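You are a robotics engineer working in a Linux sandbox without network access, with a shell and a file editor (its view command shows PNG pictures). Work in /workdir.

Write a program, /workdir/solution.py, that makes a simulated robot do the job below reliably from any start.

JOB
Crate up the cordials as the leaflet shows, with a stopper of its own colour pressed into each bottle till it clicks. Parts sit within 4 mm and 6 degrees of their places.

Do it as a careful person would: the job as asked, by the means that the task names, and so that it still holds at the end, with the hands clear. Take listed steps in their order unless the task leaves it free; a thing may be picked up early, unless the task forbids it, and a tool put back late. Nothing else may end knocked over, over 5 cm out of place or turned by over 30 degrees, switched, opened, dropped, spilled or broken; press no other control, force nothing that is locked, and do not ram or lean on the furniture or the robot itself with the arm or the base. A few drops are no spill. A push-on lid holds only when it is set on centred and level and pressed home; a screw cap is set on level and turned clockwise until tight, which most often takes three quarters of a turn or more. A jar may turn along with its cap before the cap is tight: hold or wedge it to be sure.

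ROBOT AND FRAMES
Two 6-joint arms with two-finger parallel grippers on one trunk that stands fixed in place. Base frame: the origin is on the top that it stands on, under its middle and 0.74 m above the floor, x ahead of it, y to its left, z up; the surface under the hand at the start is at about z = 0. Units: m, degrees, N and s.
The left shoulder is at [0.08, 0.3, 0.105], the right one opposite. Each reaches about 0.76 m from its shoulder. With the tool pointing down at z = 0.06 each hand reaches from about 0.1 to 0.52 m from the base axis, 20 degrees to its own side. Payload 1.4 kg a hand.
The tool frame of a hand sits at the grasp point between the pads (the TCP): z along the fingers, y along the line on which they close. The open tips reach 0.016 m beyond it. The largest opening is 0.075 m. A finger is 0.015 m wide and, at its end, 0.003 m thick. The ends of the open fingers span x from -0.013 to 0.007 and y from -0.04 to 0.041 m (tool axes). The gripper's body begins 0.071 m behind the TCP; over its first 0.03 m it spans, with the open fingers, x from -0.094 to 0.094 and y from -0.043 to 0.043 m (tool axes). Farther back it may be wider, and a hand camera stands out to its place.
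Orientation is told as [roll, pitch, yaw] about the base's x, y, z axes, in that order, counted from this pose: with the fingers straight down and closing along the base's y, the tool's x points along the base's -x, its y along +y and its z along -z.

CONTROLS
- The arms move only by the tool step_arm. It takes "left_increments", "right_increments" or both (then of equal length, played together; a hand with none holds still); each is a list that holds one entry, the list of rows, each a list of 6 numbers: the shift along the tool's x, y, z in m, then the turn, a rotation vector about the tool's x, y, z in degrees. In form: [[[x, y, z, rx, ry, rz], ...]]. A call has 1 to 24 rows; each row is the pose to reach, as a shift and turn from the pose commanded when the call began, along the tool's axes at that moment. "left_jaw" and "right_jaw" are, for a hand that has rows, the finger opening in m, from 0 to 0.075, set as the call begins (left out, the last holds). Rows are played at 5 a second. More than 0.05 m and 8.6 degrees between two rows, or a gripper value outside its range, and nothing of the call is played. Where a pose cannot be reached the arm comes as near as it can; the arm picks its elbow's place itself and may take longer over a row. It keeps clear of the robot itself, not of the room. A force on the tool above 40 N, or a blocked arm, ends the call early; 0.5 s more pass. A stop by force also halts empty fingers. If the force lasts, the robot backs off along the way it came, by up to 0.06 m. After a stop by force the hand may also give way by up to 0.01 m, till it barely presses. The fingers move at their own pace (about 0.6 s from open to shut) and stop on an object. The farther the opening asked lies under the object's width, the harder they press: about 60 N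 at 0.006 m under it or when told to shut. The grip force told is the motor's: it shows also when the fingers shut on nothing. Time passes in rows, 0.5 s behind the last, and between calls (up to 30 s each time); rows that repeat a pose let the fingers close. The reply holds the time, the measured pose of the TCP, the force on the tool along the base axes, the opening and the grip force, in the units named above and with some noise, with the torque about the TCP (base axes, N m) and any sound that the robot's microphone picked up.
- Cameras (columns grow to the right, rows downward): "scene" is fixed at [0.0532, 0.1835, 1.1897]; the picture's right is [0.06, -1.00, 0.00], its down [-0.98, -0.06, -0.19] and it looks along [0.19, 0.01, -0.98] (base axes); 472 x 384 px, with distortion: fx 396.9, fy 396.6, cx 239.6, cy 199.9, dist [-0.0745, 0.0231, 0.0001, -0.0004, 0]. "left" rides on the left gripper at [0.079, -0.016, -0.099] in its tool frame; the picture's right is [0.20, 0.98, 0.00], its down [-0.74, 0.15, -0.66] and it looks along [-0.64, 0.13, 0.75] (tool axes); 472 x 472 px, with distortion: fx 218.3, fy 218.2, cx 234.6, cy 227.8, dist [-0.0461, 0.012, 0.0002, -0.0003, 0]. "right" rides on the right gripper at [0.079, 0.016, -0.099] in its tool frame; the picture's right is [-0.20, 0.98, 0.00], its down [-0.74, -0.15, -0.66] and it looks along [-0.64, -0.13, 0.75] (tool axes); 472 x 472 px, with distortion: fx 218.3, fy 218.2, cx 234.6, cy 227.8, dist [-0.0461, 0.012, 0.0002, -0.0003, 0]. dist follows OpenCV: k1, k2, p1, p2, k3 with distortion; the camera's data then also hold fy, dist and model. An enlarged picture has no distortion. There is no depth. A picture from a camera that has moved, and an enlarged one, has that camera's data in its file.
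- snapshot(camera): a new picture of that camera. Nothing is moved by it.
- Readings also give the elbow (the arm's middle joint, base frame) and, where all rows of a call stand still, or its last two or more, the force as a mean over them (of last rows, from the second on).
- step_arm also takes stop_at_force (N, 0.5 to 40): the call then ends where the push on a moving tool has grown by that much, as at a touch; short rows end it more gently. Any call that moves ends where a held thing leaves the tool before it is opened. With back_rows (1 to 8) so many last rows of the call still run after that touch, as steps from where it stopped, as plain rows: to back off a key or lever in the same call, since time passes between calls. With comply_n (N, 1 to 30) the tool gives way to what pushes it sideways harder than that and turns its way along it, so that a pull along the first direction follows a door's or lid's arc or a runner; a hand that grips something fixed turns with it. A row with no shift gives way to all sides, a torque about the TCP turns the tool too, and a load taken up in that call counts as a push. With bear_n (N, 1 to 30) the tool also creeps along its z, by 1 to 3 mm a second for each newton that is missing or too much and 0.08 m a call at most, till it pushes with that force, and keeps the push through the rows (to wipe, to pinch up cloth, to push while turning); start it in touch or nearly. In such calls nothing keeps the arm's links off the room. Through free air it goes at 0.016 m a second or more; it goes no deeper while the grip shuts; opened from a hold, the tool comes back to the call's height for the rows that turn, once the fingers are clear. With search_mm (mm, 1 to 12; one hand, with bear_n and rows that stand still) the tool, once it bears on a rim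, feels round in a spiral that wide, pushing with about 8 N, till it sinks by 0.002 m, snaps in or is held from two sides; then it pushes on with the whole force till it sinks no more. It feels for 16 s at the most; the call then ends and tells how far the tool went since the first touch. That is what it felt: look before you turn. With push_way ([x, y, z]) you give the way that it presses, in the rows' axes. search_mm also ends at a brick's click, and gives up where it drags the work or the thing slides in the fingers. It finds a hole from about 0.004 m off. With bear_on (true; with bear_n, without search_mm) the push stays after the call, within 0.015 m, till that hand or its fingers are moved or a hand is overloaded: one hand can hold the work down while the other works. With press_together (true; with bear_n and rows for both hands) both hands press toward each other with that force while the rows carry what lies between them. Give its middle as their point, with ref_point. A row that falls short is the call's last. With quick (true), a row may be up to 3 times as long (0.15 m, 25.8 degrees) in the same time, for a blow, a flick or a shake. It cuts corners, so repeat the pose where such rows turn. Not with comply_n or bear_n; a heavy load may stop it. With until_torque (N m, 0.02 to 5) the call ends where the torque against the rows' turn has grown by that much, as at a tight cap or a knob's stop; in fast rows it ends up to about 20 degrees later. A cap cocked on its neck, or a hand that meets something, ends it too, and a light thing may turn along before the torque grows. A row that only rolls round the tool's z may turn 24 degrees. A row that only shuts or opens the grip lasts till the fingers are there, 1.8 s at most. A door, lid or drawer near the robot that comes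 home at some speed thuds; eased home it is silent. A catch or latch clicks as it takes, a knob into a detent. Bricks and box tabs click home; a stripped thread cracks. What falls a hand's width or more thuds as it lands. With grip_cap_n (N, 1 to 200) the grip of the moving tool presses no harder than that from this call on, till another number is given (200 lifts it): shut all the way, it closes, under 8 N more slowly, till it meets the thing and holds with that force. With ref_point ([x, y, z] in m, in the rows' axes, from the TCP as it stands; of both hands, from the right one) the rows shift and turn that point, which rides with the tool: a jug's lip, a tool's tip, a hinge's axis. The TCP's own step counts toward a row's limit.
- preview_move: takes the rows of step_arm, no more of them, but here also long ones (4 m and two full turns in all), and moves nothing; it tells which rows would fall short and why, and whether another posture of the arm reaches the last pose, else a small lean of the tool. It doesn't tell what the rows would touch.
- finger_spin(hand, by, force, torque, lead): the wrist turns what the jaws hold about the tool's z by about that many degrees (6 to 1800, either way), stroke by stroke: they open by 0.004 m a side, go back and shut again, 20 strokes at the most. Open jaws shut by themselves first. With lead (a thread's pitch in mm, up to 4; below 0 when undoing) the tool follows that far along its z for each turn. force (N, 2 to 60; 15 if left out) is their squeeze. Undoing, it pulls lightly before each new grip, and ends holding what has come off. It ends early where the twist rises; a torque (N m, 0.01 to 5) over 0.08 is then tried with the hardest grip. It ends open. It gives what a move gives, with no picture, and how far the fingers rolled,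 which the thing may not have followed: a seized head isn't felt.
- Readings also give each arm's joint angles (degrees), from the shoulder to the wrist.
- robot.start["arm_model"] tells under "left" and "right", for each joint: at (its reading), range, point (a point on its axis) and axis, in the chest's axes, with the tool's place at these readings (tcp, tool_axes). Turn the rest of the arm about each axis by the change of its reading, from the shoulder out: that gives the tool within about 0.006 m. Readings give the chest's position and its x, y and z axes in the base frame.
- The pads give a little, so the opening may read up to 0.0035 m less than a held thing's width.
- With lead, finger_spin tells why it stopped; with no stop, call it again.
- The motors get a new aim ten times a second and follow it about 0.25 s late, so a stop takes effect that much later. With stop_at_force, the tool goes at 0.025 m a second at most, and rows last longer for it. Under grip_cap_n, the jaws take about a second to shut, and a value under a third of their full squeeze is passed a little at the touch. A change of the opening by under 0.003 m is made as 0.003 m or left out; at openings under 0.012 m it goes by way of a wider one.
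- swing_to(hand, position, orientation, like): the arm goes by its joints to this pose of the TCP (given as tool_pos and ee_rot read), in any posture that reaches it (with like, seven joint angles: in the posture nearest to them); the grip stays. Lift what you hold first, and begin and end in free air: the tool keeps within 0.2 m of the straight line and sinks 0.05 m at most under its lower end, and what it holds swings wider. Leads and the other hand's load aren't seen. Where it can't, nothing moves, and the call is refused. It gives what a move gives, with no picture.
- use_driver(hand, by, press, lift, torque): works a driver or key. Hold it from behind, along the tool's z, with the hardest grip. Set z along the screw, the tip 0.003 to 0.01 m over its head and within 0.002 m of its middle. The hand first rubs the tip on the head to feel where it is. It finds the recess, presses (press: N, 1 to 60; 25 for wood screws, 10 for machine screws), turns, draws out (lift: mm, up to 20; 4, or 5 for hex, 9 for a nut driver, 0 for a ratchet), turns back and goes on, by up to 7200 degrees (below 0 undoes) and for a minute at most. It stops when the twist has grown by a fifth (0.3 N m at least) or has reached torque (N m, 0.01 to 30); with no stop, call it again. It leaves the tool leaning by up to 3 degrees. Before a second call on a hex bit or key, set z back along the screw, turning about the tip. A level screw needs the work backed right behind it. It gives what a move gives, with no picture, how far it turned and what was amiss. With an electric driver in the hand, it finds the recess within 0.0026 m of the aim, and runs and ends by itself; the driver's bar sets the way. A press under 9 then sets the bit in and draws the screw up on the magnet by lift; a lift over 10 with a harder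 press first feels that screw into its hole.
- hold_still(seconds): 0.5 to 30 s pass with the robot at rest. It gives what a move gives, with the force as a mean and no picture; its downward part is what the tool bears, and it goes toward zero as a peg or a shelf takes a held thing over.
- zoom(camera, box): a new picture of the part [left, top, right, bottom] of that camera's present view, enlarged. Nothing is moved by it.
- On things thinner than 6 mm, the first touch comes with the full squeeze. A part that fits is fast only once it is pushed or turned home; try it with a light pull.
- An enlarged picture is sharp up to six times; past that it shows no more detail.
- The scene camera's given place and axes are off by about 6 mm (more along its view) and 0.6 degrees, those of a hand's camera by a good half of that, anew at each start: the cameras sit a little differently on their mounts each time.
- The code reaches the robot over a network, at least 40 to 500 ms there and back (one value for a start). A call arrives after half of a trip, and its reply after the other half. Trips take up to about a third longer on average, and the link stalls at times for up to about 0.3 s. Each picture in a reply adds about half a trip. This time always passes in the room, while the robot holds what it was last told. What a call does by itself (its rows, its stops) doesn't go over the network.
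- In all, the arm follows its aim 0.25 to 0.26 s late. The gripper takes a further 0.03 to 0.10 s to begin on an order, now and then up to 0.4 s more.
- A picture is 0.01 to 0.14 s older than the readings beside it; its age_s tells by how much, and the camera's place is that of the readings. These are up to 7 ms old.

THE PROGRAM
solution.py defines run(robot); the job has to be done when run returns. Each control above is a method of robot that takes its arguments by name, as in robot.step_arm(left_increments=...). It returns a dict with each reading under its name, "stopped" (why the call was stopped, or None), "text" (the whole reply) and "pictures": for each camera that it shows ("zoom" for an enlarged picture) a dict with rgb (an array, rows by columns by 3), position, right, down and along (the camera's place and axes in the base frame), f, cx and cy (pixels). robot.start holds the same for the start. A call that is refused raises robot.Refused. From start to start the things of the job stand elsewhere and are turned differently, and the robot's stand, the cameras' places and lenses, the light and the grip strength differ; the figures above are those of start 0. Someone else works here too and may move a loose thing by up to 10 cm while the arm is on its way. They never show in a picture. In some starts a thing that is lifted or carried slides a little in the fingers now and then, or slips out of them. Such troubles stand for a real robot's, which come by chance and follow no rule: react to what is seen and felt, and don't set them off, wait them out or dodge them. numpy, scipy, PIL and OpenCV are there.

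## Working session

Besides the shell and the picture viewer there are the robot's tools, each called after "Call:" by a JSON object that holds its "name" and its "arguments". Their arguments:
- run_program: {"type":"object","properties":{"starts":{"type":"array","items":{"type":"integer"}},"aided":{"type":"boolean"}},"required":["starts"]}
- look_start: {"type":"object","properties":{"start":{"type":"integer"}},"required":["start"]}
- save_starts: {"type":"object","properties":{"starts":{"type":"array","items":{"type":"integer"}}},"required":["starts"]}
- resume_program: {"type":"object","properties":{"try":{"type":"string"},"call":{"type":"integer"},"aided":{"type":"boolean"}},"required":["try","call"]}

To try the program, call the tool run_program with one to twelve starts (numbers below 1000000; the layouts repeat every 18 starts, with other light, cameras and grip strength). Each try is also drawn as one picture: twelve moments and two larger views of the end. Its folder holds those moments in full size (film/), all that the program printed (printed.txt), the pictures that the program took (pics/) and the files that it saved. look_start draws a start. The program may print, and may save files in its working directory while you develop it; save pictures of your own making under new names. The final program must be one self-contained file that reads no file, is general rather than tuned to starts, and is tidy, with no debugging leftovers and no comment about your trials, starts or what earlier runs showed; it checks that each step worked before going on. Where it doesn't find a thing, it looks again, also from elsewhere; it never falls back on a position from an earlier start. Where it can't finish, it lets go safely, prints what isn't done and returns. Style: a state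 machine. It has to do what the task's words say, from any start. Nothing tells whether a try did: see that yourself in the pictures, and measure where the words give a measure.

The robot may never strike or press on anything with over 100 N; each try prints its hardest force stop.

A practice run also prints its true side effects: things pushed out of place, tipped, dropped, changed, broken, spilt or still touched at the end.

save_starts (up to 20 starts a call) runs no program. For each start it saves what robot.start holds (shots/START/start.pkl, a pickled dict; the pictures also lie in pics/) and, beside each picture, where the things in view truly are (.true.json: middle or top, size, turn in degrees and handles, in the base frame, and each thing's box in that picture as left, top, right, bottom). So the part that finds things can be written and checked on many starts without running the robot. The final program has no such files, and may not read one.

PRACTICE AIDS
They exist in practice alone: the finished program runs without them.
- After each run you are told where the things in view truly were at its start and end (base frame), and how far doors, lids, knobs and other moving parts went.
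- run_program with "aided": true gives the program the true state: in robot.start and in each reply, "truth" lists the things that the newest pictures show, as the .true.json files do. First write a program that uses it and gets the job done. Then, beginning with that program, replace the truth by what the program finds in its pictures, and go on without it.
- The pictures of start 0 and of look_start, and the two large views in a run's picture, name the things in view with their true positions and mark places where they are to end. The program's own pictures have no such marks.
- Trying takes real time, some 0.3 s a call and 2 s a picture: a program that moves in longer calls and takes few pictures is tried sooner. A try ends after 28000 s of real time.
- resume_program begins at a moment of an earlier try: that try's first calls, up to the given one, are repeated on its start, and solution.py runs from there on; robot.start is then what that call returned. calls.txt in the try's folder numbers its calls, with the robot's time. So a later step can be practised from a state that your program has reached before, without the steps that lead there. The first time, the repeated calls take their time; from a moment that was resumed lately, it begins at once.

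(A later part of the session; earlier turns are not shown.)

```bash
cd /workdir && cat src/rig.py src/plan.py
```

```text
from space import *

# ---------------------------------------------------------------- driving the arms


class Trouble(Exception):
    """A step did not work as meant."""


class Drive(Arm):
    """Moves an arm. A joint trails its aim by its friction, so the aim runs that far ahead of where it should be."""
    FRICTION = np.radians([0.14, 0.18, 0.26, 0.15, 0.24, 0.22])
    FRICTION_PER_TORQUE = np.radians([0, 0.05, 0.05, 0.24, 0.24, 0.24])
    STIFFNESS = np.array([80, 80, 80, 10, 10, 10.0])

    def __init__(self, rig, hand):
        super().__init__(rig.belief, hand, rig.robot.start)
        self.rig, self.aim, self.way, self.bias = rig, self.reading.copy(), np.zeros(6), np.zeros(6)
        self.held_width = 0.0

    def read(self, reply):
        T = pose(reply[self.hand + "_tool_pos"], from_rpy(reply[self.hand + "_ee_rot"]))
        q = inverse(self.nominal_foot, T)
        if np.isnan(q).any():
            q = np.radians((np.delete(reply[self.hand + "_joint angles"], 2) - READING_ZERO) * READING_SIGN[self.hand])
        self.take_reading(q)
        self.jaw = reply[self.hand + "_grip_width"]

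    @property
    def lost_load(self):
        return self.load is not None and self.jaw < 0.45 * self.held_width

    def sag(self, q):
        """How far the aim must lie off a reading to bear the load and to push."""
        return -self.load_torques(link_frames(self.nominal_foot, q + self.zero.value)) / self.STIFFNESS

    def aim_for(self, q):
        friction = self.FRICTION + self.FRICTION_PER_TORQUE * np.abs(self.torques(q))
        return np.clip(q + self.sag(q) + self.bias + self.way * friction, LOWEST, HIGHEST)

    def send(self, aims, jaw=None):
        """Plays one row for each aim."""
        while len(aims):
            poses = inv(forward(self.nominal_foot, self.aim)) @ forward(self.nominal_foot, np.array(aims[:24]))
            rows = [untwist(T) for T in poses]
            count = next((k for k, row in enumerate(rows) if norm(row[3:]) > 2.4), len(rows))
            rows = [[float(v) for v in np.r_[row[:3], row[3:] / DEG]] for row in rows[:count]]
            grip = {} if jaw is None else {self.hand + "_jaw": float(jaw)}
            for aim in aims[:count]:
                rest = aims[count - 1] - aim
                self.trail = np.where(np.abs(rest) > 1.5 * DEG, np.sign(rest), self.trail)
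            reply = self.rig.call("step_arm", **{self.hand + "_increments": [rows]}, **grip)
            self.aim, aims, jaw = aims[count - 1], aims[count:], None
            if self.only_sags(str(reply["stopped"]), count):
                reply = self.swing(self.aim)
            if reply["stopped"] or "out of reach" in reply["text"]:
                for arm in self.rig.arms.values():
                    if arm is self or f"{arm.hand} hand" in str(reply["stopped"]):
                        arm.regain()
                raise Trouble(f"the {self.hand} arm was stopped")
            if self.lost_load:
                raise Trouble(f"the {self.load.name} has slipped out")

    def only_sags(self, stop, last_row):
        """Whether a stop is for the sag under a bottle's weight, which can pass for a block at the end of a call."""
        laden = self.load is not None and self.load.kind == "bottle" and not self.lost_load
        return laden and f"row {last_row} ({self.hand} hand): the arm was blocked" in stop

    def swing(self, aim):
        """Makes the aim known again after a stop, which has left it about where the arm is."""
        self.aim = self.reading
        T, like = forward(self.nominal_foot, aim), aim / DEG * READING_SIGN[self.hand] + READING_ZERO
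        reply = self.rig.call("swing_to", hand=self.hand, position=[float(v) for v in T[:3, 3]],
                              orientation=to_rpy(T[:3, :3]), like=[float(v) for v in np.insert(like, 2, 0)])
        self.aim = aim
        return reply

    def regain(self):
        """After a stop, sends the arm to where it is."""
        self.way, self.bias, self.push = np.zeros(6), np.zeros(6), 0.0
        self.swing(np.clip(self.reading + self.sag(self.reading) * (not self.lost_load), LOWEST, HIGHEST))

    def follow(self, path, stride=0.035, jaw=None, learn=0.5, push=None):
        """Goes along a path of true postures, gently at both ends, while the downward push changes to a new value."""
        push = self.push if push is None else push
        lengths = np.r_[0, np.cumsum(np.maximum(travel(np.diff(path, axis=0)), 1e-9))]
        count = int(np.ceil(max(lengths[-1] / stride + 0.5, abs(push - self.push) / 3)))
        shares = np.convolve(np.ones(count), [0.25, 0.5, 0.25]) if count > 1 else np.array([0.7, 0.3])
        marks = np.unique(np.r_[np.cumsum(shares) / shares.sum() * lengths[-1], lengths[1:-1]])
        postures = np.array([np.interp(marks, lengths, joint) for joint in np.transpose(path)]).T
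        aims, last = [], self.reading
        for joints, self.push in zip(postures, np.interp(marks, lengths[[0, -1]], [self.push, push])):
            q = self.unbent(joints)
            moves = np.abs(q - last) > 0.04 * DEG
            self.way, last = np.where(moves, np.sign(q - last), self.way), np.where(moves, q, last)
            aims.append(self.aim_for(q))
        aims, self.push = self.within_row_limits(aims), push
        self.send(aims + aims[-1:], jaw)
        self.bias = self.bias + learn * np.clip(q - self.reading, -0.7 * DEG, 0.7 * DEG)

    def pulse(self, T, peak):
        """Pushes down ever harder at a pose and eases off again, all in one call."""
        joints, ramp, aims = self.posture_for(T), np.linspace(self.push, peak, 12), []
        if np.isnan(joints).any():
            joints = self.joints
        for self.push in np.r_[ramp[1:], peak, ramp[::-1]]:
            aims.append(self.aim_for(self.unbent(joints)))
        self.send(self.within_row_limits(aims))

    def within_row_limits(self, aims):
        rows, last = [], self.aim
        for aim in aims:
            step = untwist(inv(forward(self.nominal_foot, last)) @ forward(self.nominal_foot, aim))
            rows += list(np.linspace(last, aim, int(max(norm(step[:3]) / 0.045, norm(step[3:]) / (7.5 * DEG))) + 2)[1:])
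            last = aim
        return rows

    def posture_for(self, T):
        return inverse(self.foot.value, T @ inv(self.wobble.value))

    def glide(self, T, stride=0.012, **options):
        """Takes the tool along a straight line to a pose."""
        start = self.pose
        step = untwist(inv(start) @ T)
        shares = np.linspace(0, 1, int(norm(step[:3]) / 0.02) + 2)
        path = self.posture_for(start @ np.array([twist(step * share) for share in shares]))
        if np.isnan(path).any():
            raise Trouble(f"the {self.hand} arm is too short")
        self.follow(path, stride, **options)

    def miss(self, T, points):
        """How far points that ride on the tool are from where they would be with the tool at T."""
        return apply(self.pose, points) - apply(T, points)

    def distance_to(self, T):
        return norm((self.pose - T)[:3, 3])

    def settle(self, T, points=np.zeros((1, 3)), tolerance=0.0008):
        """Corrects the aim till these points on the tool are about where they should be. Height counts for less."""
        for leeway in (1, 1, 1, 1.3, 1.7, 2.2, 3):
            if norm(self.miss(T, points) * [1, 1, 0.4]).max() < tolerance * leeway:
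                break
            self.glide(T)

    def grip(self, jaw):
        self.send([self.aim] * 5, jaw)

    def let_go(self, jaw):
        """Opens the fingers, once what they hold bears its own weight."""
        if self.load and not self.lost_load:
            self.glide(self.pose, learn=0, push=9.81 * self.load.shape.mass)
        self.load, self.push = None, 0.0
        self.grip(jaw)

    def on_tool(self, jaw=0.0):
        """Balls of the hand, as open as it is or is to be, and of what it holds."""
        balls = hand_balls(self.hand, max(jaw, self.jaw))
        return np.r_[balls, moved_balls(self.load.place.value, self.load.shape.balls)] if self.load else balls


class Rig:
    """The robot: both arms, the cameras, and the things that they have found."""
    ROOM_BEHIND = {"leaflet": 0.135, "block": 0.5}  # the least distance from a thing's middle to the wall

    def __init__(self, robot):
        self.robot, self.belief, self.rng = robot, Belief(), np.random.default_rng(0)
        self.arms = {hand: Drive(self, hand) for hand in HANDS}
        self.lenses = {name: View(robot.start["pictures"][name], None) for name in CAMERAS}
        self.scene = Estimate(self.belief, camera_pose(robot.start["pictures"]["scene"]),
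                              np.array([0.006, 0.006, 0.01, 0.011, 0.011, 0.011]))
        for name, lens in self.lenses.items():
            lens.rgb, lens.camera = None, self.arms[name].camera if name in HANDS else self.scene.mounted
        self.things, self.heard, self.woods = [], "", {}

    def call(self, name, **arguments):
        """Calls a control of the robot, and takes in its readings and what it has heard."""
        try:
            reply = getattr(self.robot, name)(**arguments)
        except self.robot.Refused as refusal:
            raise Trouble(f"{name} was refused: {refusal}") from refusal
        if "left_tool_pos" in reply:
            for arm in self.arms.values():
                arm.read(reply)
        self.heard += str(reply.get("heard") or "")
        return reply

    def stand_balls(self):
        return np.concatenate([POLE_BALLS] + [moved_balls(arm.foot.value, FOOT_BALLS) for arm in self.arms.values()])

    def balls(self):
        """The whole robot as it may hide things, with room for the corners of the links."""
        arms = np.array([arm.balls() for arm in self.arms.values()])
        arms[:, FIXED_COUNT + 1:LINK_COUNT, 3] += 0.015
        return np.r_[arms.reshape(-1, 4), self.stand_balls()]

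    def fixed_balls(self, arm):
        """The parts of the robot that are in an arm's way wherever the other arm is."""
        return np.r_[self.stand_balls(), self.other(arm).balls()[:len(LINK_BALLS[0])]]

    def other(self, arm):
        return self.arms[OTHER[arm.hand]]

    def known(self):
        return [thing for thing in self.things if thing.known]

    def walls(self):
        """Upright planes (normal, distance) that fence off the wall behind the table, wherever that may be.

        The block lies along the table, and the leaflet stands about square to it.
        """
        things = [thing for thing in self.known() if thing.bearer is None]
        yaws = {thing.kind: yaw_of(thing.pose) for thing in things}
        if "block" in yaws:
            yaws = np.array([yaws["block"] % np.pi - np.pi / 2])
        else:
            yaws = yaws["leaflet"] + np.radians([-8, 8]) if "leaflet" in yaws else np.radians(range(-45, 46, 15))
        normals = circle(1, 0, yaws)
        distances = [normals @ thing.middle + self.ROOM_BEHIND.get(thing.kind, 0.1) for thing in things]
        return np.c_[normals, np.max(distances + [np.full(len(yaws), 0.6)], 0)]

    def picture(self, name, middle=None, half=None):
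        """A view from a camera: whole, or enlarged about a pixel."""
        lens = self.lenses[name]
        if middle is None:
            picture = self.call("snapshot", camera=name)["pictures"][name]
        else:
            half = np.clip(half, lens.size[0] / 12, lens.size[0] / 2) * lens.size / lens.size[0]
            middle = np.clip(middle, half, lens.size - half)
            frame = [int(round(v)) for v in np.r_[middle - half, middle + half]]
            picture = self.call("zoom", camera=name, box=frame)["pictures"]["zoom"]
        if name in HANDS:
            arm = self.arms[name]
            q = inverse(arm.nominal_foot, camera_pose(picture) @ inv(arm.nominal_mount))
            arm.take_reading(np.where(np.isnan(q), arm.reading, q))
        return View(picture, lens.camera)

    def picture_of(self, name, points):
        """A view from a camera, enlarged to just hold these points."""
        lens = self.lenses[name]
        uv = np.clip(lens.pixels(points), 0, lens.size)
        least = lens.size[0] / 2 * lens.focal[0] / norm(points.mean(0) - lens.camera()[0][:3, 3]) / 4000
        half = max(((uv.max(0) - uv.min(0)) * lens.size[0] / lens.size).max() / 2 + 4, least)
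        if half > lens.size[0] * 0.42:
            return self.picture(name)
        return self.picture(name, (uv.max(0) + uv.min(0)) / 2, half)

    def fit(self, view, wanted=None, search=True):
        """Fits the belief to a view. Returns the outline of each thing that it shows."""
        wanted = wanted or [thing for thing in self.known() if thing.kind not in ("leaflet", "rack")]
        outlines = fit_view(self.belief, view, wanted, self.known(), self.balls, self.rng, search)
        return {outline.thing: outline for outline in outlines}
from look import *

# ---------------------------------------------------------------- choosing how to move a thing

HOVER = 0.035
NO_WAY = 30  # the price that stands for a move that can't be made


class Hold:
    """A way to hold a thing: a point of it, which lies so far down the pads, and the lean of the tool against it."""

    def __init__(self, point, depth, lean, width, gap, price=0.0, heading=0, roll=0):
        self.point, self.width, self.opening = np.array(point, float), width, min(width + 2 * gap, OPEN)
        self.tool = tool_pose(point, heading * DEG, lean * DEG) @ turn(0, roll * DEG) @ pose((-PAD_MIDDLE, 0, -depth))
        self.price, self.presses = price + (min(abs(lean), 60) / 45) ** 2, abs(lean) < 56


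def holds_for(thing):
    """The holds of a thing, and the turns about its own z that leave it the same."""
    shape, leans = thing.shape, (-40, -25, -12, 0, 10, 20, 28, 36, 44, 52, 60)
    if isinstance(shape, Crate):
        walls = [((0, s * 0.061, 0.074), 0.008, 0) for s in (-1, 1)]
        walls += [((s * 0.0915, y, 0.074), 0.01, 90) for s in (-1, 1) for y in (-0.028, 0.028)]
        return [Hold(point, -0.002, lean, width, 0.01, 0, heading + flip)
                for point, width, heading in walls for flip in (0, 180) for lean in leans], np.zeros(1)
    if isinstance(shape, Divider):
        places = (0, -0.058, 0.058) if shape.half > 0.07 else (-0.022, 0.022, -0.034, 0.034)
        return [Hold((x, 0, shape.height - down), 0, lean, 0.004, 0.009, 12 * abs(x))
                for x in places for down in (0.006, 0.02) for lean in leans], np.array([0, np.pi])
    if isinstance(shape, Bottle):
        holds = [Hold((0, 0, 0.153), 0, lean, 0.028, 0.014, max(lean - 60, 0) / 15) for lean in leans + (70, 80)]
        holds += [Hold((0, 0, 0.085), 0.002, lean, 0.052, 0.012, 1) for lean in (-75, 55, 64, 73, 90, 105, 120)]
    else:
        holds = [Hold((0, 0, 0.0145), FINGER_END - 0.007, 0, 0.029, 0.007, 4, roll=roll) for roll in (-90, 90)]
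        for lean in leans + (-55, -70, -90, -110, -122, -135, -155, 70, 80, 90, 102, 115, 128, 140, 155, 180):
            beyond = 0.007 * abs(np.cos(lean * DEG)) + 0.01 * abs(np.sin(lean * DEG))
            height = shape.plug + 0.0005 + beyond if abs(lean) <= 60 else 0.022 if abs(lean) < 120 else 0.026 - beyond
            holds.append(Hold((0, 0, height), FINGER_END - 0.007, lean, 0.03, 0.011))
    return holds, np.arange(36) * np.pi / 18


class Spot:
    """A pose for a thing, counted from what bears it there. On its way down the thing meets guides at the entries."""

    def __init__(self, local, bearer=None, entries=(0.014,), price=0.0):
        self.local, self.bearer, self.entries, self.price = local, bearer, entries, price
        self.rise = entries[0] + 0.006

    @property
    def pose(self):
        return self.bearer.pose @ self.local if self.bearer else self.local

    @property
    def in_neck(self):
        return self.bearer is not None and self.bearer.kind == "bottle"


def spot_of(thing):
    """The spot where a thing is now."""
    in_crate = thing.bearer is not None and thing.bearer.kind == "crate"
    return Spot(thing.place.value, thing.bearer, (Divider.height if in_crate else 0.015,))


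class Leg:
    """One arm takes a thing from one spot to another. At each, the hold is turned about the thing's z."""
    MOST_FAILURES = 3

    def __init__(self, thing, way, source, target, turns, price):
        self.thing, (self.arm, self.hold), self.source, self.target = thing, way, source, target
        self.taking, self.setting, self.price = *turn(2, turns), price
        self.slant, self.planned, self.failures = np.eye(4), source.pose, 0

    @property
    def retreats(self):
        """Whether the leg has failed so often that the thing is only to be set down somewhere."""
        return self.failures >= self.MOST_FAILURES

    @property
    def slide(self):
        """How far the held thing has moved between the pads."""
        return norm(apply(self.hold.tool @ self.thing.place.value, self.hold.point) - self.hold.point)

    @property
    def finishes(self):
        """A stopper that is held at a steep lean is only set in. It is pressed in a second leg."""
        return not self.target.in_neck or self.hold.presses or self.source.in_neck


def price_of(leg):
    return leg.price if leg else NO_WAY


class Planner:
    """Finds the cheapest chain of legs that brings a thing to its goal, by way of free spots on the table."""
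    LEG_PRICE, MOST_TWIST = 3.0, 0.1

    def __init__(self, rig, thing, to_come=()):
        self.rig, self.thing = rig, thing
        self.holds, self.spins = holds_for(thing)
        self.others = [other for other in rig.known() if not other.rides_on(thing)]
        self.spaces = {arm: Space(arm, self.others, rig.fixed_balls(arm), rig.walls()) for arm in rig.arms.values()}
        for space in self.spaces.values():
            space.obstacles += to_come

    @cached_property
    def ways(self):
        return [(arm, hold) for arm in self.spaces for hold in self.holds if self.fits(arm, hold)]

    def fits(self, arm, hold):
        """Whether the palm keeps off the held thing, and the whole hand off what rides on that."""
        balls = moved_balls(self.thing.pose @ hold.tool, hand_balls(arm.hand, hold.opening))
        palm = balls[:len(PALM_BALLS) + len(CAMERA_BALLS)]
        return all(part.gap(palm if part is self.thing else balls) > 0.003
                   for part in self.rig.known() if part.rides_on(self.thing))

    def own_price(self, arm, hold):
        """A way of holding costs more for each failure with one like it."""
        return hold.price + 1.5 * sum(arm is tried and np.abs(hold.tool - like.tool).max() < 0.22
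                                      for tried, like in self.thing.failed_ways)

    def prices(self, arm, hold, spot):
        """The price of having the tool at a spot, for each turn of the hold about the thing."""
        if spot.bearer and hold.width > 0.04:  # from round a bottle's body, the fingers would sweep the dividers aside
            return np.full(len(self.spins), np.inf)
        space, tools = self.spaces[arm], spot.pose @ turn(2, self.spins) @ hold.tool
        again = self.LEG_PRICE * (1 + (self.thing.bearer is spot.bearer)) * (spot.in_neck and not hold.presses)
        Q = space.solve(lifted(tools[:, None], np.array([0, 0.3, 1]) * max(spot.rise, HOVER)))
        prices, ok = np.full(len(tools), np.inf), ~np.isnan(Q).any((1, 2))
        if ok.any():
            Q = Q[ok]
            room = space.clearance(Q.reshape(-1, 6), hand_balls(arm.hand, hold.opening)).reshape(-1, 3).min(1)
            strain = np.maximum(1 - space.slack(Q).min(1) / (12 * DEG), 0) ** 2
            awkward = 0.5 * Q[:, 0, 4] ** 2 + 0.1 * Q[:, 0, 5] ** 2
            prices[ok] = np.where(room > 0.001, 4 * np.maximum(1 - room / 0.014, 0) ** 2 + 4 * strain + awkward, np.inf)
        return prices + again + 12 * self.pivots(hold, spot)

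    def pivots(self, hold, spot):
        """Whether the thing's weight would turn it between the pads."""
        shape = self.thing.shape
        lever = spot.pose[:2, :3] @ (hold.point - UP * shape.height * shape.balance)
        return 9.81 * shape.mass * norm(lever) > self.MOST_TWIST

    def table(self, spot):
        """Prices for each way of holding (rows) and each turn (columns)."""
        return np.array([self.prices(*way, spot) for way in self.ways])

    def room(self, T):
        """How near the thing would come to any other at this pose."""
        balls = moved_balls(T, self.thing.shape.balls)
        return min(other.gap(balls) for other in self.others)

    def free_spots(self, count, halts):
        """Spots on the table with room about them. The table reaches at least as far back as the arms' feet."""
        rng, spots, ahead = self.rig.rng, [], self.rig.walls()[:, :3]
        rear = np.min([ahead @ arm.foot.value[:3, 3] for arm in self.spaces], 0) + 0.05
        sides = np.clip([other.middle[1] for other in self.others] + [-0.38, 0.38], -0.5, 0.5)
        holders = [other for other in self.others if other.kind in ("crate", "rack")]
        for _ in range(40 * count if halts else 0):
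            T = flat_pose(rng.uniform(0.14, 0.52), rng.uniform(sides.min(), sides.max()), rng.uniform(-np.pi, np.pi))
            T = T @ halts[len(spots) % len(halts)]
            room = self.room(T) * (ahead @ T[:3, 3] > rear).all()
            if room > 0.025 and all(norm((holder.pose - T)[:2, 3]) >= 0.1 for holder in holders):
                spots.append(Spot(T, price=self.LEG_PRICE + 2 * max(1 - room / 0.07, 0)))
            if len(spots) == count:
                break
        return spots

    def hanging(self):
        """The thing's pose as it hangs in the fingers, with its lowest point on the table."""
        T = pose(R=self.thing.pose[:3, :3])
        return lifted(T, -(moved_balls(T, self.thing.shape.balls) @ [0, 0, 1, -1]).min())

    def first_leg(self, goal):
        """The first leg of the cheapest chain, or None. Its price is that of the whole chain."""
        source, spots, tables = spot_of(self.thing), [goal], [self.table(goal)]
        if np.isinf(tables[0]).all():
            return None
        start, own = self.table(source), np.array([self.own_price(*way) for way in self.ways])
        halts = self.thing.shape.halts(source.pose[2, 2])
        for batch in range(5):
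            least = np.array([table.min(1) for table in tables])
            onward = np.r_[0, np.full(len(spots) - 1, np.inf)]
            for _ in range(3):
                by_way = (least + onward[:, None]).min(0) + own
                onward[1:] = (least + by_way).min(1)[1:] + [spot.price for spot in spots[1:]]
            totals = start.min(1) + own + least + onward[:, None]
            if totals.min() < 5 + 3 * batch or not halts or np.isinf(start).all():
                break
            more = self.free_spots(12, halts)
            spots, tables = spots + more, tables + [self.table(spot) for spot in more]
        if np.isinf(totals.min()):
            return None
        k, way = np.unravel_index(totals.argmin(), totals.shape)
        turns = self.spins[[start[way].argmin(), tables[k][way].argmin()]]
        return Leg(self.thing, self.ways[way], source, spots[k], turns, totals.min())

    def redirect(self, leg, spots):
        """Aims a leg at the cheapest of these spots, for the thing as it truly lies in the fingers.

        Where it must, the thing comes down a little aslant. Returns whether there is a way.
        """
        hold, tool, angles, prices = copy(leg.hold), inv(self.thing.place.value), (0, 2, -2, 4, -4), []
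        slants = [pose(R=rot(tool[:3, 1] * angle * DEG)) for angle in angles]
        for angle, slant in zip(angles, slants):
            hold.tool = slant @ tool
            prices.append([self.prices(leg.arm, hold, spot) + spot.price + 1.5 * abs(angle) for spot in spots])
        if np.isinf(prices).all():
            return False
        i, k, spin = np.unravel_index(np.argmin(prices), np.shape(prices))
        leg.target, leg.setting, leg.slant = spots[k], turn(2, self.spins[spin]), slants[i]
        return True
```

```bash
cd /workdir && sed -n 283,288p runs/042_start267/calls.txt | cut -c1-500; grep -h "TEXT" runs/0{36,37,38,39,40,41,42}_*/log.txt | sed 's/^ *[0-9]* *[0-9]*s //' | cut -c1-150 | sed 's/[0-9.]\+/N/g' | sort | uniq -c | sort -rn | head; cat tmp/trace.py | head -120
```

```text
283 628.0 s step_arm
284 630.5 s step_arm
285 632.6 s step_arm
286 633.7 s swing_to
287 639.5 s step_arm
288 644.1 s step_arm
    330 TEXT heard: snap
      4 TEXT right hand out of reach, approached as far as the arm can: row N (row N: the arm would meet the robot's body; short by N m and N degrees)
      4 TEXT left hand out of reach, approached as far as the arm can: row N (row N: the arm would meet the robot's body; short by N m and N degrees)
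      3 TEXT right hand out of reach, approached as far as the arm can: row N (row N: the arm can't take that pose from this posture; short by N m and N d
      1 TEXT left hand out of reach, approached as far as the arm can: row N (row N: the arm would meet the other arm; short by N m and N degrees)


# ---- dev trace
import functools as _ft, pickle as _pk, os as _os
np.set_printoptions(precision=1, suppress=True, linewidth=220)
_log = open('log.txt', 'w'); _S = {'t': 0, 'truth': [], 'job': None, 'n': 0, 'pic': 0, 'seen': {}, 'stop': None}; _marks = []; _verd = []
def note(*a): print('%4d %4.0fs' % (_S['n'], _S['t']), *a, file=_log, flush=True)
_FL = dict(purple='plum', yellow='apple', pink='rhubarb', plum='plum', apple='apple', rhubarb='rhubarb')
def _tname(x):
    n = x['name'].split(); return n[-1] if n[-1] in ('crate', 'rack', 'block', 'leaflet') else x['name'] if n[-1] == 'divider' else _FL.get(n[0], '') + ' ' + n[-1]
def _near(t):
    xs = [x for x in _S['truth'] if _tname(x) == t.name]
    return min(xs, key=lambda x: norm(x['centre'] - t.middle)) if xs and t.known else None
def _err(t):
    x = _near(t); return '' if x is None else 'err%s tilt %.1f/%.0f' % ((t.middle - x['centre']) * 1e3, tilt_of(t.pose) / DEG, x.get('tilt', -1))
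def _wrap(cls, name, after):
    f = getattr(cls, name)
    @_ft.wraps(f)
    def g(self, *a, **k):
        r = f(self, *a, **k); after(self, r, *a, **k); return r
    setattr(cls, name, g)
def _cam(rig, view): return next(n for n, l in rig.lenses.items() if l.camera == view.camera)
def _call(rig, r, name, **k):
    _S['n'] += 1; _S['t'] = r.get('time_s', _S['t']); _S['pic'] += len(r.get('pictures', {})); _S['force'] = {h: r.get(h + '_ft_force') for h in HANDS}
    if r.get('pictures') and 'truth' in r:
        _S['truth'] = r['truth']['things'] if isinstance(r['truth'], dict) else r['truth']
        for x in _S['truth']:
            old = _S['seen'].setdefault(x['name'], []); c = np.array(x['centre']); held = any(a.load and a.load.name == _tname(x) for a in rig.arms.values()) or _S['job'].leg and _S['job'].leg.thing.name == _tname(x) and _S['state'] in ('verify', 'release')
            if all(norm(c - o) > 0.007 for o in old):
                if _S['t'] > 100 and not held: note('TRUTH NEW', x['name'], c * 1e3, x.get('yaw'), x.get('tilt'))
                old.append(c)
    if r.get('stopped'): note('STOPPED', r['stopped'][:150])
    for l in r['text'].splitlines():
        if any(w in l for w in ('sound', 'click', 'thud', 'heard', 'reach')): note('TEXT', l[:150])
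_wrap(Rig, 'call', _call)
def _fit(rig, r, view, wanted=None, search=True):
    j = _S['job']; cam = _cam(rig, view)
    if wanted: return
    _marks.append((_S['n'], cam, {t.name + str(k): (o.uv, o.trust) for k, (t, o) in enumerate(r.items()) if hasattr(o, 'trust')}))
    if j.leg and view.focal[0] not in (rig.lenses[cam].focal[0],):
        ts = [j.leg.thing] + ([j.leg.target.bearer] if j.leg.target.bearer and j.leg.arm.load else [])
        s = ' | '.join('%s n%d s%.2f %s' % (t.kind, len(r[t].edge), r[t].support, _err(t)) for t in ts if t in r)
        if j.leg.arm.load: s += ' miss %s' % (j.leg.arm.miss(j.setting_pose(), j.key_points()).mean(0) * 1e3)
        note('  fit', cam, s)
    else: note('  fit', cam, ' '.join('%.2f' % o.support for o in r.values()))
_wrap(Rig, 'fit', _fit)
def _verdict(l, r, thing, outlines, paints):
    o = outlines.get(thing); x = _near(thing); a = paints.agreement(thing, l.rig.known(), l.rig.balls()) if thing.flavour else (0, 0)
    _verd.append(dict(n=_S['n'], state=_S['state'], cam=_cam(l.rig, paints.view), f=paints.view.focal[0], name=thing.name, v=r, seen=a[0], match=a[1], ne=len(o.edge) if o else 0, sup=o.support if o else 0, err=None if x is None else thing.middle - x['centre'], tilt=(tilt_of(thing.pose) / DEG, x and x.get('tilt')), bearer=type(thing.bearer).__name__, pos=thing.middle))
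    if r < 0: note('  NEG', thing.name, _cam(l.rig, paints.view), 'seen %.2f match %.2f' % a, 'n%d s%.2f' % (_verd[-1]['ne'], _verd[-1]['sup']), _err(thing))
_wrap(Lookout, 'verdict', _verdict)
_wrap(Lookout, 'better_pose', lambda l, r, t, *a: r is not None and note('  BETTER', t.name, untwist(inv(t.pose) @ r) * np.repeat([1e3, 1 / DEG], 3), _err(t)))
_wrap(Survey, 'accept', lambda s, r, t, T, view: note('  FOUND', t.name, _cam(s.rig, view), t.middle * 1e3, _err(t)))
_wrap(Survey, 'lose', lambda s, r, t: note('  LOST', t.name, t.middle * 1e3))
def _glide(arm, r, T, *a, **k):
    j = _S['job']; P = j.key_points() if arm.load else np.zeros((1, 3))
    note('    glide', arm.hand[0], 'miss', arm.miss(T, P).mean(0) * 1e3, 'h %.1f' % (j.height() * 1e3) if arm.load else '', 'push %.1f' % arm.push, 'F', np.round(_S['force'][arm.hand]), 'jaw %.1f' % (arm.jaw * 1e3), 'tilt %.1f' % (norm(rotvec((inv(T) @ arm.pose)[:3, :3])) / DEG))
_wrap(Drive, 'glide', _glide)
_wrap(Pilot, 'go', lambda p, r, arm, q, *a, **k: note('   go', arm.hand, (q / DEG).round(), 'miss', arm.miss(forward(arm.foot.value, q), np.zeros((1, 3)))[0] * 1e3))
def _state(name):
    f = getattr(Job, name)
    @_ft.wraps(f)
    def g(self, *a):
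        _S['job'] = self; l = self.leg; _S['state'] = name
        note(name.upper(), *([l.thing.name, l.thing.middle * 1e3, l.arm.hand, 'lean %.0f' % (np.arctan2(l.hold.tool[0, 2], -l.hold.tool[2, 2]) / DEG), l.hold.point * 1e3, 'price %.1f' % l.price, 'to', l.target.pose[:3, 3] * 1e3] if name == 'approach' else []))
        if name == 'choose' and not self.legs:
            for t in self.rig.things: note('  THING', t.name, t.middle * 1e3 if t.known else 'MISSING', _err(t), 'unproven' * (t in self.survey.unproven))
            for a_ in self.rig.arms.values(): note('   zero', a_.zero.value / DEG, 'mount', untwist(inv(a_.nominal_mount) @ a_.mount.value) * np.repeat([1e3, 1 / DEG], 3), 'sd', np.sqrt(np.diag(self.rig.belief.covariance)[a_.mount.rows][:3]) * 1e3)
        if name in ('choose', 'recover', 'search'):
            robot, self.rig.robot = self.rig.robot, None; _os.makedirs('ck', exist_ok=True)
            try: _pk.dump((name, _dump(self)), open('ck/%04d.pkl' % _S['n'], 'wb'))
            except Exception as e: note('ck failed', repr(e))
            self.rig.robot = robot
        if _S['stop'] and _S['stop'](self, name): return None
        try: return f(self, *a)
        except Trouble as e: note('TROUBLE', e); raise
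    setattr(Job, name, g)
class _P(_pk.Pickler):
    def persistent_id(s, o): return o.__name__ if isinstance(o, type) and globals().get(o.__name__) is o and o.__module__ == Job.__module__ else None
class _U(_pk.Unpickler):
    def persistent_load(s, n): return globals()[n]
def _dump(job):
    import io, zlib; b = io.BytesIO(); rgb = {n: l.rgb for n, l in job.rig.lenses.items()}
    for l in job.rig.lenses.values(): l.rgb = None
    try: _P(b, 4).dump(job)
    finally:
        for n, l in job.rig.lenses.items(): l.rgb = rgb[n]
    return zlib.compress(b.getvalue(), 1)
def _load(fn):
    import io, zlib; name, b = _pk.load(open(fn, 'rb')); return name, _U(io.BytesIO(zlib.decompress(b))).load()
for _n in 'prepare search choose approach reach grasp draw lift carry align lower stand press release verify recover trace inspect give_up report'.split():
    if hasattr(Job, _n): _state(_n)
_run0 = run
def run(robot):
    try: _run0(robot)
    finally:
        _pk.dump(_marks, open('marks.pkl', 'wb')); _pk.dump(_verd, open('verd.pkl', 'wb')); print('pictures', _S['pic'], 'time', _S['t'], 'rss', __import__('resource').getrusage(0).ru_maxrss // 1024)
```

```bash
cd /workdir && cat tmp/t99.py; ./py tmp/t99.py "(41,)"; ./py tmp/t99.py "(42,)"
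```

```text
import sys,re; sys.path.insert(0,'/workdir/tmp')
from ck import *
np.set_printoptions(precision=2,suppress=True,linewidth=190)
S=[];DV=[]
for d in sorted(glob.glob('runs/0*_start*')):
    if int(d[5:8]) not in eval(sys.argv[1]): continue
    try: log=pickle.load(open(d+'/rec.pkl','rb')); txt=open(d+'/log.txt').read()
    except Exception: continue
    if 'is packed' not in open(d+'/printed.txt').read() or 'PREPARE' not in txt: continue
    L=[l.split() for l in txt.splitlines()]
    n0=min(int(w[0]) for w in L if w and w[0].isdigit() and w[2]=='PRESS')
    ser={}
    for n,e in enumerate(log):
        r=e[2]
        if not(isinstance(r,dict) and r.get('pictures') and 'truth' in r): continue
        tr=r['truth']['things'] if isinstance(r['truth'],dict) else r['truth']
        c=[x for x in tr if 'crate' in x['name']]
        if not c: continue
        c=c[0]; M=inv(flat_pose(*c['centre'][:2],c['yaw']*DEG)); dv=[]
        for x in tr:
            p=apply(M,np.array(x['centre']))
            if 'bottle' in x['name'] and abs(p[0])<.08 and abs(p[1])<.05 and p[2]<.094:
                k=(int(np.round(p[0]/.059)),int(np.sign(p[1]))); ser.setdefault(k,[]).append((n,(p[:2]-[k[0]*.059,k[1]*.0295])*1e3))
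            if x['name']=='short divider': dv.append(((p[:2]-[np.sign(p[0])*.0295,0])*1e3,(x['yaw']-c['yaw'])%180-90))
    DV+=dv
    for k,s in ser.items():
        b=[e for n,e in s if n<n0]
        if b: S.append((d[5:],k,b[-1],s[-1][1]))
B=np.array([s[2] for s in S]); E=np.array([s[3] for s in S])
print(len(S),'before',np.percentile(norm(B),[50,90,97,99,100]),'end',np.percentile(norm(E),[50,90,97,99,100]),'change',np.percentile(norm(E-B),[50,75,90,97,99,100]))
print('n>3.5',(norm(B)>3.5).sum(),(norm(E)>3.5).sum(),'n>4',(norm(B)>4).sum(),(norm(E)>4).sum(),'runs',len({s[0] for s in S}))
for s in sorted(S,key=lambda s:-norm(s[3]))[:10]: print(*s)
print('changes'); 
for s in sorted(S,key=lambda s:-norm(s[3]-s[2]))[:6]: print(*s)
print('short yaw',np.bincount(np.abs([x[1] for x in DV]).round().astype(int)),'shift',np.abs([x[0] for x in DV]).max(0))
72 before [1.49 2.43 3.08 3.6  3.78] end [1.43 2.45 3.69 4.2  4.49] change [1.   1.   1.41 1.41 3.05 3.61]
n>3.5 2 3 n>4 0 2 runs 12
041_start251 (0, 1) [-3.37 -1.05] [-4.18 -1.63]
041_start249 (0, 1) [-1.63  2.03] [-4.03 -0.66]
041_start253 (0, 1) [ 3.26 -1.91] [ 3.26 -1.91]
041_start241 (0, -1) [-3.05  0.64] [-3.05  0.64]
041_start252 (1, -1) [ 1.18 -1.55] [ 2.16 -1.74]
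041_start241 (1, -1) [-1.38  1.21] [-2.37  1.34]
041_start252 (0, -1) [1.53 0.68] [2.51 0.49]
041_start243 (0, -1) [-0.36  2.43] [-0.36  2.43]
041_start251 (1, 1) [ 1.23 -1.81] [ 0.42 -2.4 ]
041_start252 (-1, -1) [ 1.11 -1.02] [ 2.1  -1.21]
changes
041_start249 (0, 1) [-1.63  2.03] [-4.03 -0.66]
041_start244 (0, 1) [0.9  1.08] [-1.5  -0.42]
041_start240 (-1, 1) [-0.48  0.54] [-1.47  1.56]
041_start249 (-1, -1) [1.51 1.23] [0.38 0.38]
041_start249 (0, -1) [-1.07  0.36] [-2.19 -0.49]
041_start250 (1, -1) [-2.45 -1.52] [-1.47 -0.5 ]
short yaw [10 10  3  1] shift [1.76 0.78]
48 before [1.58 2.38 2.54 2.85 3.12] end [1.58 2.15 2.54 2.85 3.12] change [0.   1.   1.12 2.24 2.24 2.24]
n>3.5 0 0 n>4 0 0 runs 8
042_start264 (-1, 1) [2.37 2.03] [2.37 2.03]
042_start260 (0, 1) [ 0.71 -2.05] [ 1.7  -1.89]
042_start257 (0, 1) [-0.41 -2.48] [-0.41 -2.48]
042_start260 (1, -1) [2.26 0.73] [2.26 0.73]
042_start260 (-1, 1) [ 0.86 -1.25] [ 1.85 -1.09]
042_start262 (-1, -1) [-2.09  0.5 ] [-2.09  0.5 ]
042_start258 (0, -1) [-1.51  0.52] [-1.49  1.52]
042_start264 (-1, -1) [1.72 1.19] [1.72 1.19]
042_start257 (0, -1) [-0.43 -0.56] [-1.53  1.38]
042_start264 (0, 1) [-0.9   1.74] [-0.9   1.74]
changes
042_start257 (0, -1) [-0.43 -0.56] [-1.53  1.38]
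042_start257 (1, -1) [-2.35 -0.58] [-0.4   0.53]
042_start262 (-1, 1) [-0.96 -0.26] [ 0.76 -1.69]
042_start268 (1, -1) [0.95 2.37] [0.18 1.19]
042_start257 (1, 1) [-1.49  0.55] [-0.55  1.6 ]
042_start268 (0, 1) [1.59 1.51] [1.8  0.53]
short yaw [10  6] shift [1.9  1.03]
```

```bash
cd /workdir && cat tmp/t105.py tmp/t106.py; ./py tmp/t105.py "(41,)" | tail -8;  ./py tmp/t105.py "(42,)" | tail -8
```

```text
import sys,re; sys.path.insert(0,'/workdir/tmp')
from ck import *
np.set_printoptions(precision=2,suppress=True,linewidth=190)
S=[]
for d in sorted(glob.glob('runs/0*_start*')):
    if int(d[5:8]) not in eval(sys.argv[1]): continue
    try: log=pickle.load(open(d+'/rec.pkl','rb')); txt=open(d+'/log.txt').read()
    except Exception: continue
    if 'is packed' not in open(d+'/printed.txt').read() or 'PREPARE' not in txt: continue
    ser={}
    for n,e in enumerate(log):
        r=e[2]
        if not(isinstance(r,dict) and r.get('pictures') and 'truth' in r): continue
        tr=r['truth']['things'] if isinstance(r['truth'],dict) else r['truth']
        c=[x for x in tr if 'crate' in x['name']]
        if not c: continue
        c=c[0]; cy=c['yaw']*DEG; M=inv(flat_pose(*c['centre'][:2],cy))
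        for x in tr:
            p=apply(M,np.array(x['centre']))
            if 'bottle' in x['name'] and abs(p[0])<.08 and abs(p[1])<.05 and p[2]<.094:
                k=(int(np.round(p[0]/.059)),int(np.sign(p[1]))); ser.setdefault(k,[]).append((n,(p[:2]-[k[0]*.059,k[1]*.0295])*1e3,cy))
    first={}; last={}; pre={}
    for f in sorted(glob.glob(d+'/ck/*.pkl')):
        n=int(f[-8:-4])
        if n<200: continue
        j=load(d[5:],n)
        if not j.stages: continue
        for pl in j.stages[2]+j.stages[3]:
            if pl.thing:
                k=(int(np.round(pl.local[0,3]/.059)),int(np.sign(pl.local[1,3])))
                e=(pl.thing.place.value-pl.local)[:2,3]*1e3; 
                fl=1 if np.cos(yaw_of(j.crate.pose)-ser[k][-1][2])>0 else -1
                k=(k[0]*fl,k[1]*fl); e=e*fl
                sd=np.sqrt(np.diag(j.rig.belief.covariance)[pl.thing.place.rows][:2])*1e3
                first.setdefault(k,(n,e,sd)); last[k]=(n,e,sd)
                if not any(p.thing for p in j.stages[4]): pre[k]=(n,e,sd)
    for k in first:
        tr=lambda n:[s[1] for s in ser[k] if s[0]<=n][-1] if ser[k][0][0]<=n else ser[k][0][1]
        S.append((d[5:],k,first[k][1],tr(first[k][0]),pre[k][1],tr(pre[k][0]),last[k][1],ser[k][-1][1],last[k][2]))
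pickle.dump(S,open('tmp/t105.pkl','wb'))
for a,name in ((2,'first'),(4,'pre'),(6,'last')):
    B=np.array([s[a] for s in S]); T=np.array([s[a+1] for s in S])
    print(name,len(S),'rms belief',np.sqrt((B**2).mean(0)),'rms truth',np.sqrt((T**2).mean(0)),'rms diff',np.sqrt(((B-T)**2).mean(0)),'sqrt cov',np.sqrt((B*T).mean(0)),'|B| pct',np.percentile(norm(B),[50,90,99,100]))
for s in sorted(S,key=lambda s:-norm(s[7]+s[6]))[:14]: print(*s)
from prep import *
np.set_printoptions(precision=2,suppress=True,linewidth=190)
rows=[]
for run in runs(eval(sys.argv[1])):
    L=[l for l in open('runs/%s/log.txt'%run)]; i=0
    idx=[k for k,l in enumerate(L) if l.split()[2:3]==['STAND']]
    for k in idx:
        m=next(q for q in range(k,len(L)) if L[q].split()[2] in('CHOOSE','RECOVER')); n=int(L[m].split()[0])
        j=load(run,n); l=j.leg
        if not isinstance(l.target,Place) or l.target.thing is None: continue
        e=(l.thing.pose-l.target.pose)[:2,3]*1e3
        rel=next(q for q in range(k,m) if L[q].split()[2]=='RELEASE')
        g=[np.array(re.search(r'miss \[(.*?)\]',x).group(1).split(),float) for x in L[k:rel+2] if 'glide' in x]
        foot=l.arm.foot.value[:2,3]; rad=unit(l.thing.pose[:2,3]-foot); tan=np.array([-rad[1],rad[0]])*SIDE[l.arm.hand]; B=np.array([rad,tan])
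        lean=np.arctan2(l.hold.tool[0,2],-l.hold.tool[2,2])/DEG
        rows.append((run,n,l.arm.hand,lean,B@e,[B@x[:2] for x in g[-4:]],j.crate.pose[:2,:2].T@e,np.sign(l.target.local[:2,3].round(3))))
E=np.array([r[4] for r in rows]); G=np.array([r[5] for r in rows if len(r[5])==4]); ok=np.array([len(r[5])==4 for r in rows])
print('final (radial,tangential) mean',E.mean(0),'sd',E.std(0))
for k in range(4): print(k,'miss mean',G[:,k].mean(0),'sd',G[:,k].std(0),'resid sd',(E[ok]-G[:,k]).std(0),'corr',[round(np.corrcoef(E[ok,a],G[:,k,a])[0,1],2) for a in (0,1)])
for r in sorted(rows,key=lambda r:-norm(r[4]))[:14]: print(r[0],r[1],r[2],round(r[3]),r[4],*r[5],'crate',r[6],r[7])
041_start251 (-1, -1) [1.69 1.38] [2.15 0.56] [1.69 1.38] [2.15 0.56] [1.73 1.93] [1.57 1.37] [0.16 0.17]
041_start252 (1, -1) [ 1.23 -1.45] [ 1.18 -1.55] [ 0.15 -1.18] [ 1.18 -1.55] [ 0.38 -1.97] [ 2.16 -1.74] [0.13 0.15]
041_start253 (-1, -1) [0.96 1.04] [1.54 1.43] [0.74 1.82] [1.54 1.43] [1.12 2.05] [0.74 2.03] [0.15 0.11]
041_start240 (-1, 1) [-0.39  1.11] [-0.48  0.54] [-0.23  1.2 ] [-0.48  0.54] [-1.18  1.84] [-1.47  1.56] [0.12 0.1 ]
041_start252 (0, -1) [0.91 0.68] [1.53 0.68] [0.48 0.17] [1.53 0.68] [1.43 0.94] [2.51 0.49] [0.13 0.13]
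041_start251 (1, 1) [ 1.38 -1.31] [ 1.23 -1.81] [ 0.94 -1.36] [ 1.23 -1.81] [ 1.75 -1.04] [ 0.42 -2.4 ] [0.3  0.16]
041_start251 (1, -1) [1.87 1.54] [0.98 1.39] [1.63 2.01] [0.98 1.39] [2.45 2.26] [0.17 0.8 ] [0.27 0.19]
041_start255 (0, 1) [ 0.55 -0.5 ] [ 0.02 -1.48] [ 1.21 -1.28] [ 0.02 -1.48] [ 0.61 -2.45] [ 0.02 -1.48] [0.12 0.26]
042_start262 (-1, -1) [-0.77  0.4 ] [-2.09  0.5 ] [-0.77  0.4 ] [-2.09  0.5 ] [-1.79  1.34] [-2.09  0.5 ] [0.15 0.15]
042_start268 (0, -1) [-0.34  1.42] [-0.26  1.84] [-0.35  1.73] [-0.26  1.84] [-0.81  2.29] [-0.26  1.84] [0.14 0.12]
042_start257 (0, -1) [-1.47  0.21] [-0.43 -0.56] [-2.62 -0.45] [-0.43 -0.56] [-1.56  1.45] [-1.53  1.38] [1.05 1.05]
042_start261 (-1, -1) [-1.7   1.49] [-0.66  1.59] [-1.7   1.49] [-0.66  1.59] [-0.88  2.24] [-0.66  1.59] [0.1  0.12]
042_start268 (0, 1) [1.34 0.84] [1.59 1.51] [1.13 0.82] [1.59 1.51] [1.39 2.05] [1.8  0.53] [0.1  0.16]
042_start257 (1, 1) [-0.84 -0.61] [-1.49  0.55] [-1.76  1.07] [-1.49  0.55] [0.16 2.48] [-0.55  1.6 ] [0.47 0.46]
042_start262 (0, 1) [0.62 1.82] [0.9  1.08] [1.46 1.38] [0.9  1.08] [1.16 2.36] [0.9  1.08] [0.13 0.09]
042_start260 (0, 1) [ 0.86 -0.94] [ 0.71 -2.05] [ 0.4  -1.67] [ 0.71 -2.05] [ 0.64 -1.3 ] [ 1.7  -1.89] [0.08 0.14]
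```

```bash
cd /workdir && for r in 259 260 269; do echo == $r; grep -n "TROUBLE\|INSPECT" runs/042_start$r/log.txt | cut -c1-100 | head -5; done; ./py tmp/t106.py "(41,)" | head -9; ./py tmp/t106.py "(42,)" | head -12
```

```text
== 259
348: 312  618s TROUBLE the apple bottle does not sit right
945: 815 1586s INSPECT
958: 823 1608s TROUBLE no way is found to bring the apple bottle to its place
963: 836 1626s TROUBLE no way is found to bring the apple bottle to its place
968: 847 1632s TROUBLE no way is found to bring the apple bottle to its place
== 260
390: 358  624s TROUBLE the apple bottle does not sit right
425: 388  669s TROUBLE the apple bottle does not sit right
984: 875 1486s INSPECT
== 269
451: 405  893s TROUBLE the plum bottle does not sit right
694: 611 1290s TROUBLE the rhubarb stopper is not between the fingers
1103: 973 2086s INSPECT
1116: 980 2108s TROUBLE no way is found to bring the rhubarb bottle to its place
1121: 991 2128s TROUBLE no way is found to bring the rhubarb bottle to its place
final (radial,tangential) mean [-0.01  0.06] sd [0.97 0.88]
0 miss mean [-0.19 -0.05] sd [0.51 0.4 ] resid sd [1.02 0.98] corr [np.float64(0.16), np.float64(-0.02)]
1 miss mean [ 0.14 -0.04] sd [0.68 0.55] resid sd [1.15 0.79] corr [np.float64(0.06), np.float64(0.47)]
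2 miss mean [-0.02 -0.11] sd [0.88 0.75] resid sd [0.92 0.75] corr [np.float64(0.52), np.float64(0.59)]
3 miss mean [-0.09 -0.02] sd [0.22 0.25] resid sd [0.97 0.9 ] corr [np.float64(0.12), np.float64(0.07)]
041_start251 362 right 52 [-2.4  -1.35] [ 0.14 -0.17] [ 0.77 -0.23] [-2.27 -0.85] [-0.34  0.13] crate [-2.58 -0.95] [0. 1.]
041_start241 477 left 36 [0.28 2.55] [-0.58 -0.13] [-0.03  1.02] [-0.12  1.41] [-0.12  0.08] crate [-2.28  1.17] [ 0. -1.]
041_start251 459 right 44 [2.42 0.03] [ 0.01 -0.1 ] [ 0.22 -0.29] [ 0.03 -0.4 ] [-0.19 -0.21] crate [1.87 1.54] [ 1. -1.]
041_start251 646 right 36 [2.14 0.41] [-0.82  0.41] [ 0.24 -1.38] [ 0.85 -0.51] [-0.22  0.05] crate [1.69 1.38] [-1. -1.]
final (radial,tangential) mean [0.76 0.51] sd [0.85 0.84]
0 miss mean [-0.3 -0.2] sd [0.96 0.74] resid sd [1.49 1.15] corr [np.float64(-0.34), np.float64(-0.05)]
1 miss mean [ 0.02 -0.01] sd [0.51 0.49] resid sd [0.96 0.89] corr [np.float64(0.07), np.float64(0.19)]
2 miss mean [0.23 0.18] sd [0.66 0.62] resid sd [0.78 0.79] corr [np.float64(0.49), np.float64(0.45)]
3 miss mean [2.05 0.23] sd [2.63 0.68] resid sd [2.59 1.04] corr [np.float64(0.21), np.float64(0.06)]
042_start264 284 right 36 [0.75 2.54] [-0.72 -0.81] [-0.82 -0.01] [-1.16  0.11] [1.5 1. ] crate [2.04 1.69] [-1.  1.]
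042_start266 401 left 36 [ 2.45 -0.45] [-1.7  -0.49] [1.33 0.14] [1.2  0.53] [2.21 1.18] crate [1.62 1.9 ] [-1.  1.]
042_start257 549 left 36 [1.75 1.49] [-0.34 -0.64] [0.83 0.57] [0.65 0.47] [1.21 0.09] crate [2.22 0.59] [-1.  1.]
042_start259 339 left 36 [ 2.13 -0.85] [-0.7  -0.63] [ 0.03 -0.2 ] [0.87 0.26] [7.44 0.41] crate [1.48 1.75] [0. 1.]
042_start261 613 left 36 [1.02 2.02] [-1.13 -1.19] [-1.22  0.01] [1.02 0.57] [1.52 0.64] crate [-1.7   1.49] [-1. -1.]
042_start266 511 right 36 [2.06 0.91] [-2.19  0.14] [-0.34  0.36] [0.01 0.28] [2.91 0.41] crate [-0.84  2.09] [ 0. -1.]
042_start268 547 right 36 [1.38 1.78] [-0.11 -0.57] [ 0.22 -0.03] [0.69 1.63] [2.82 1.33] crate [-0.79 -2.11] [-1.  1.]
```

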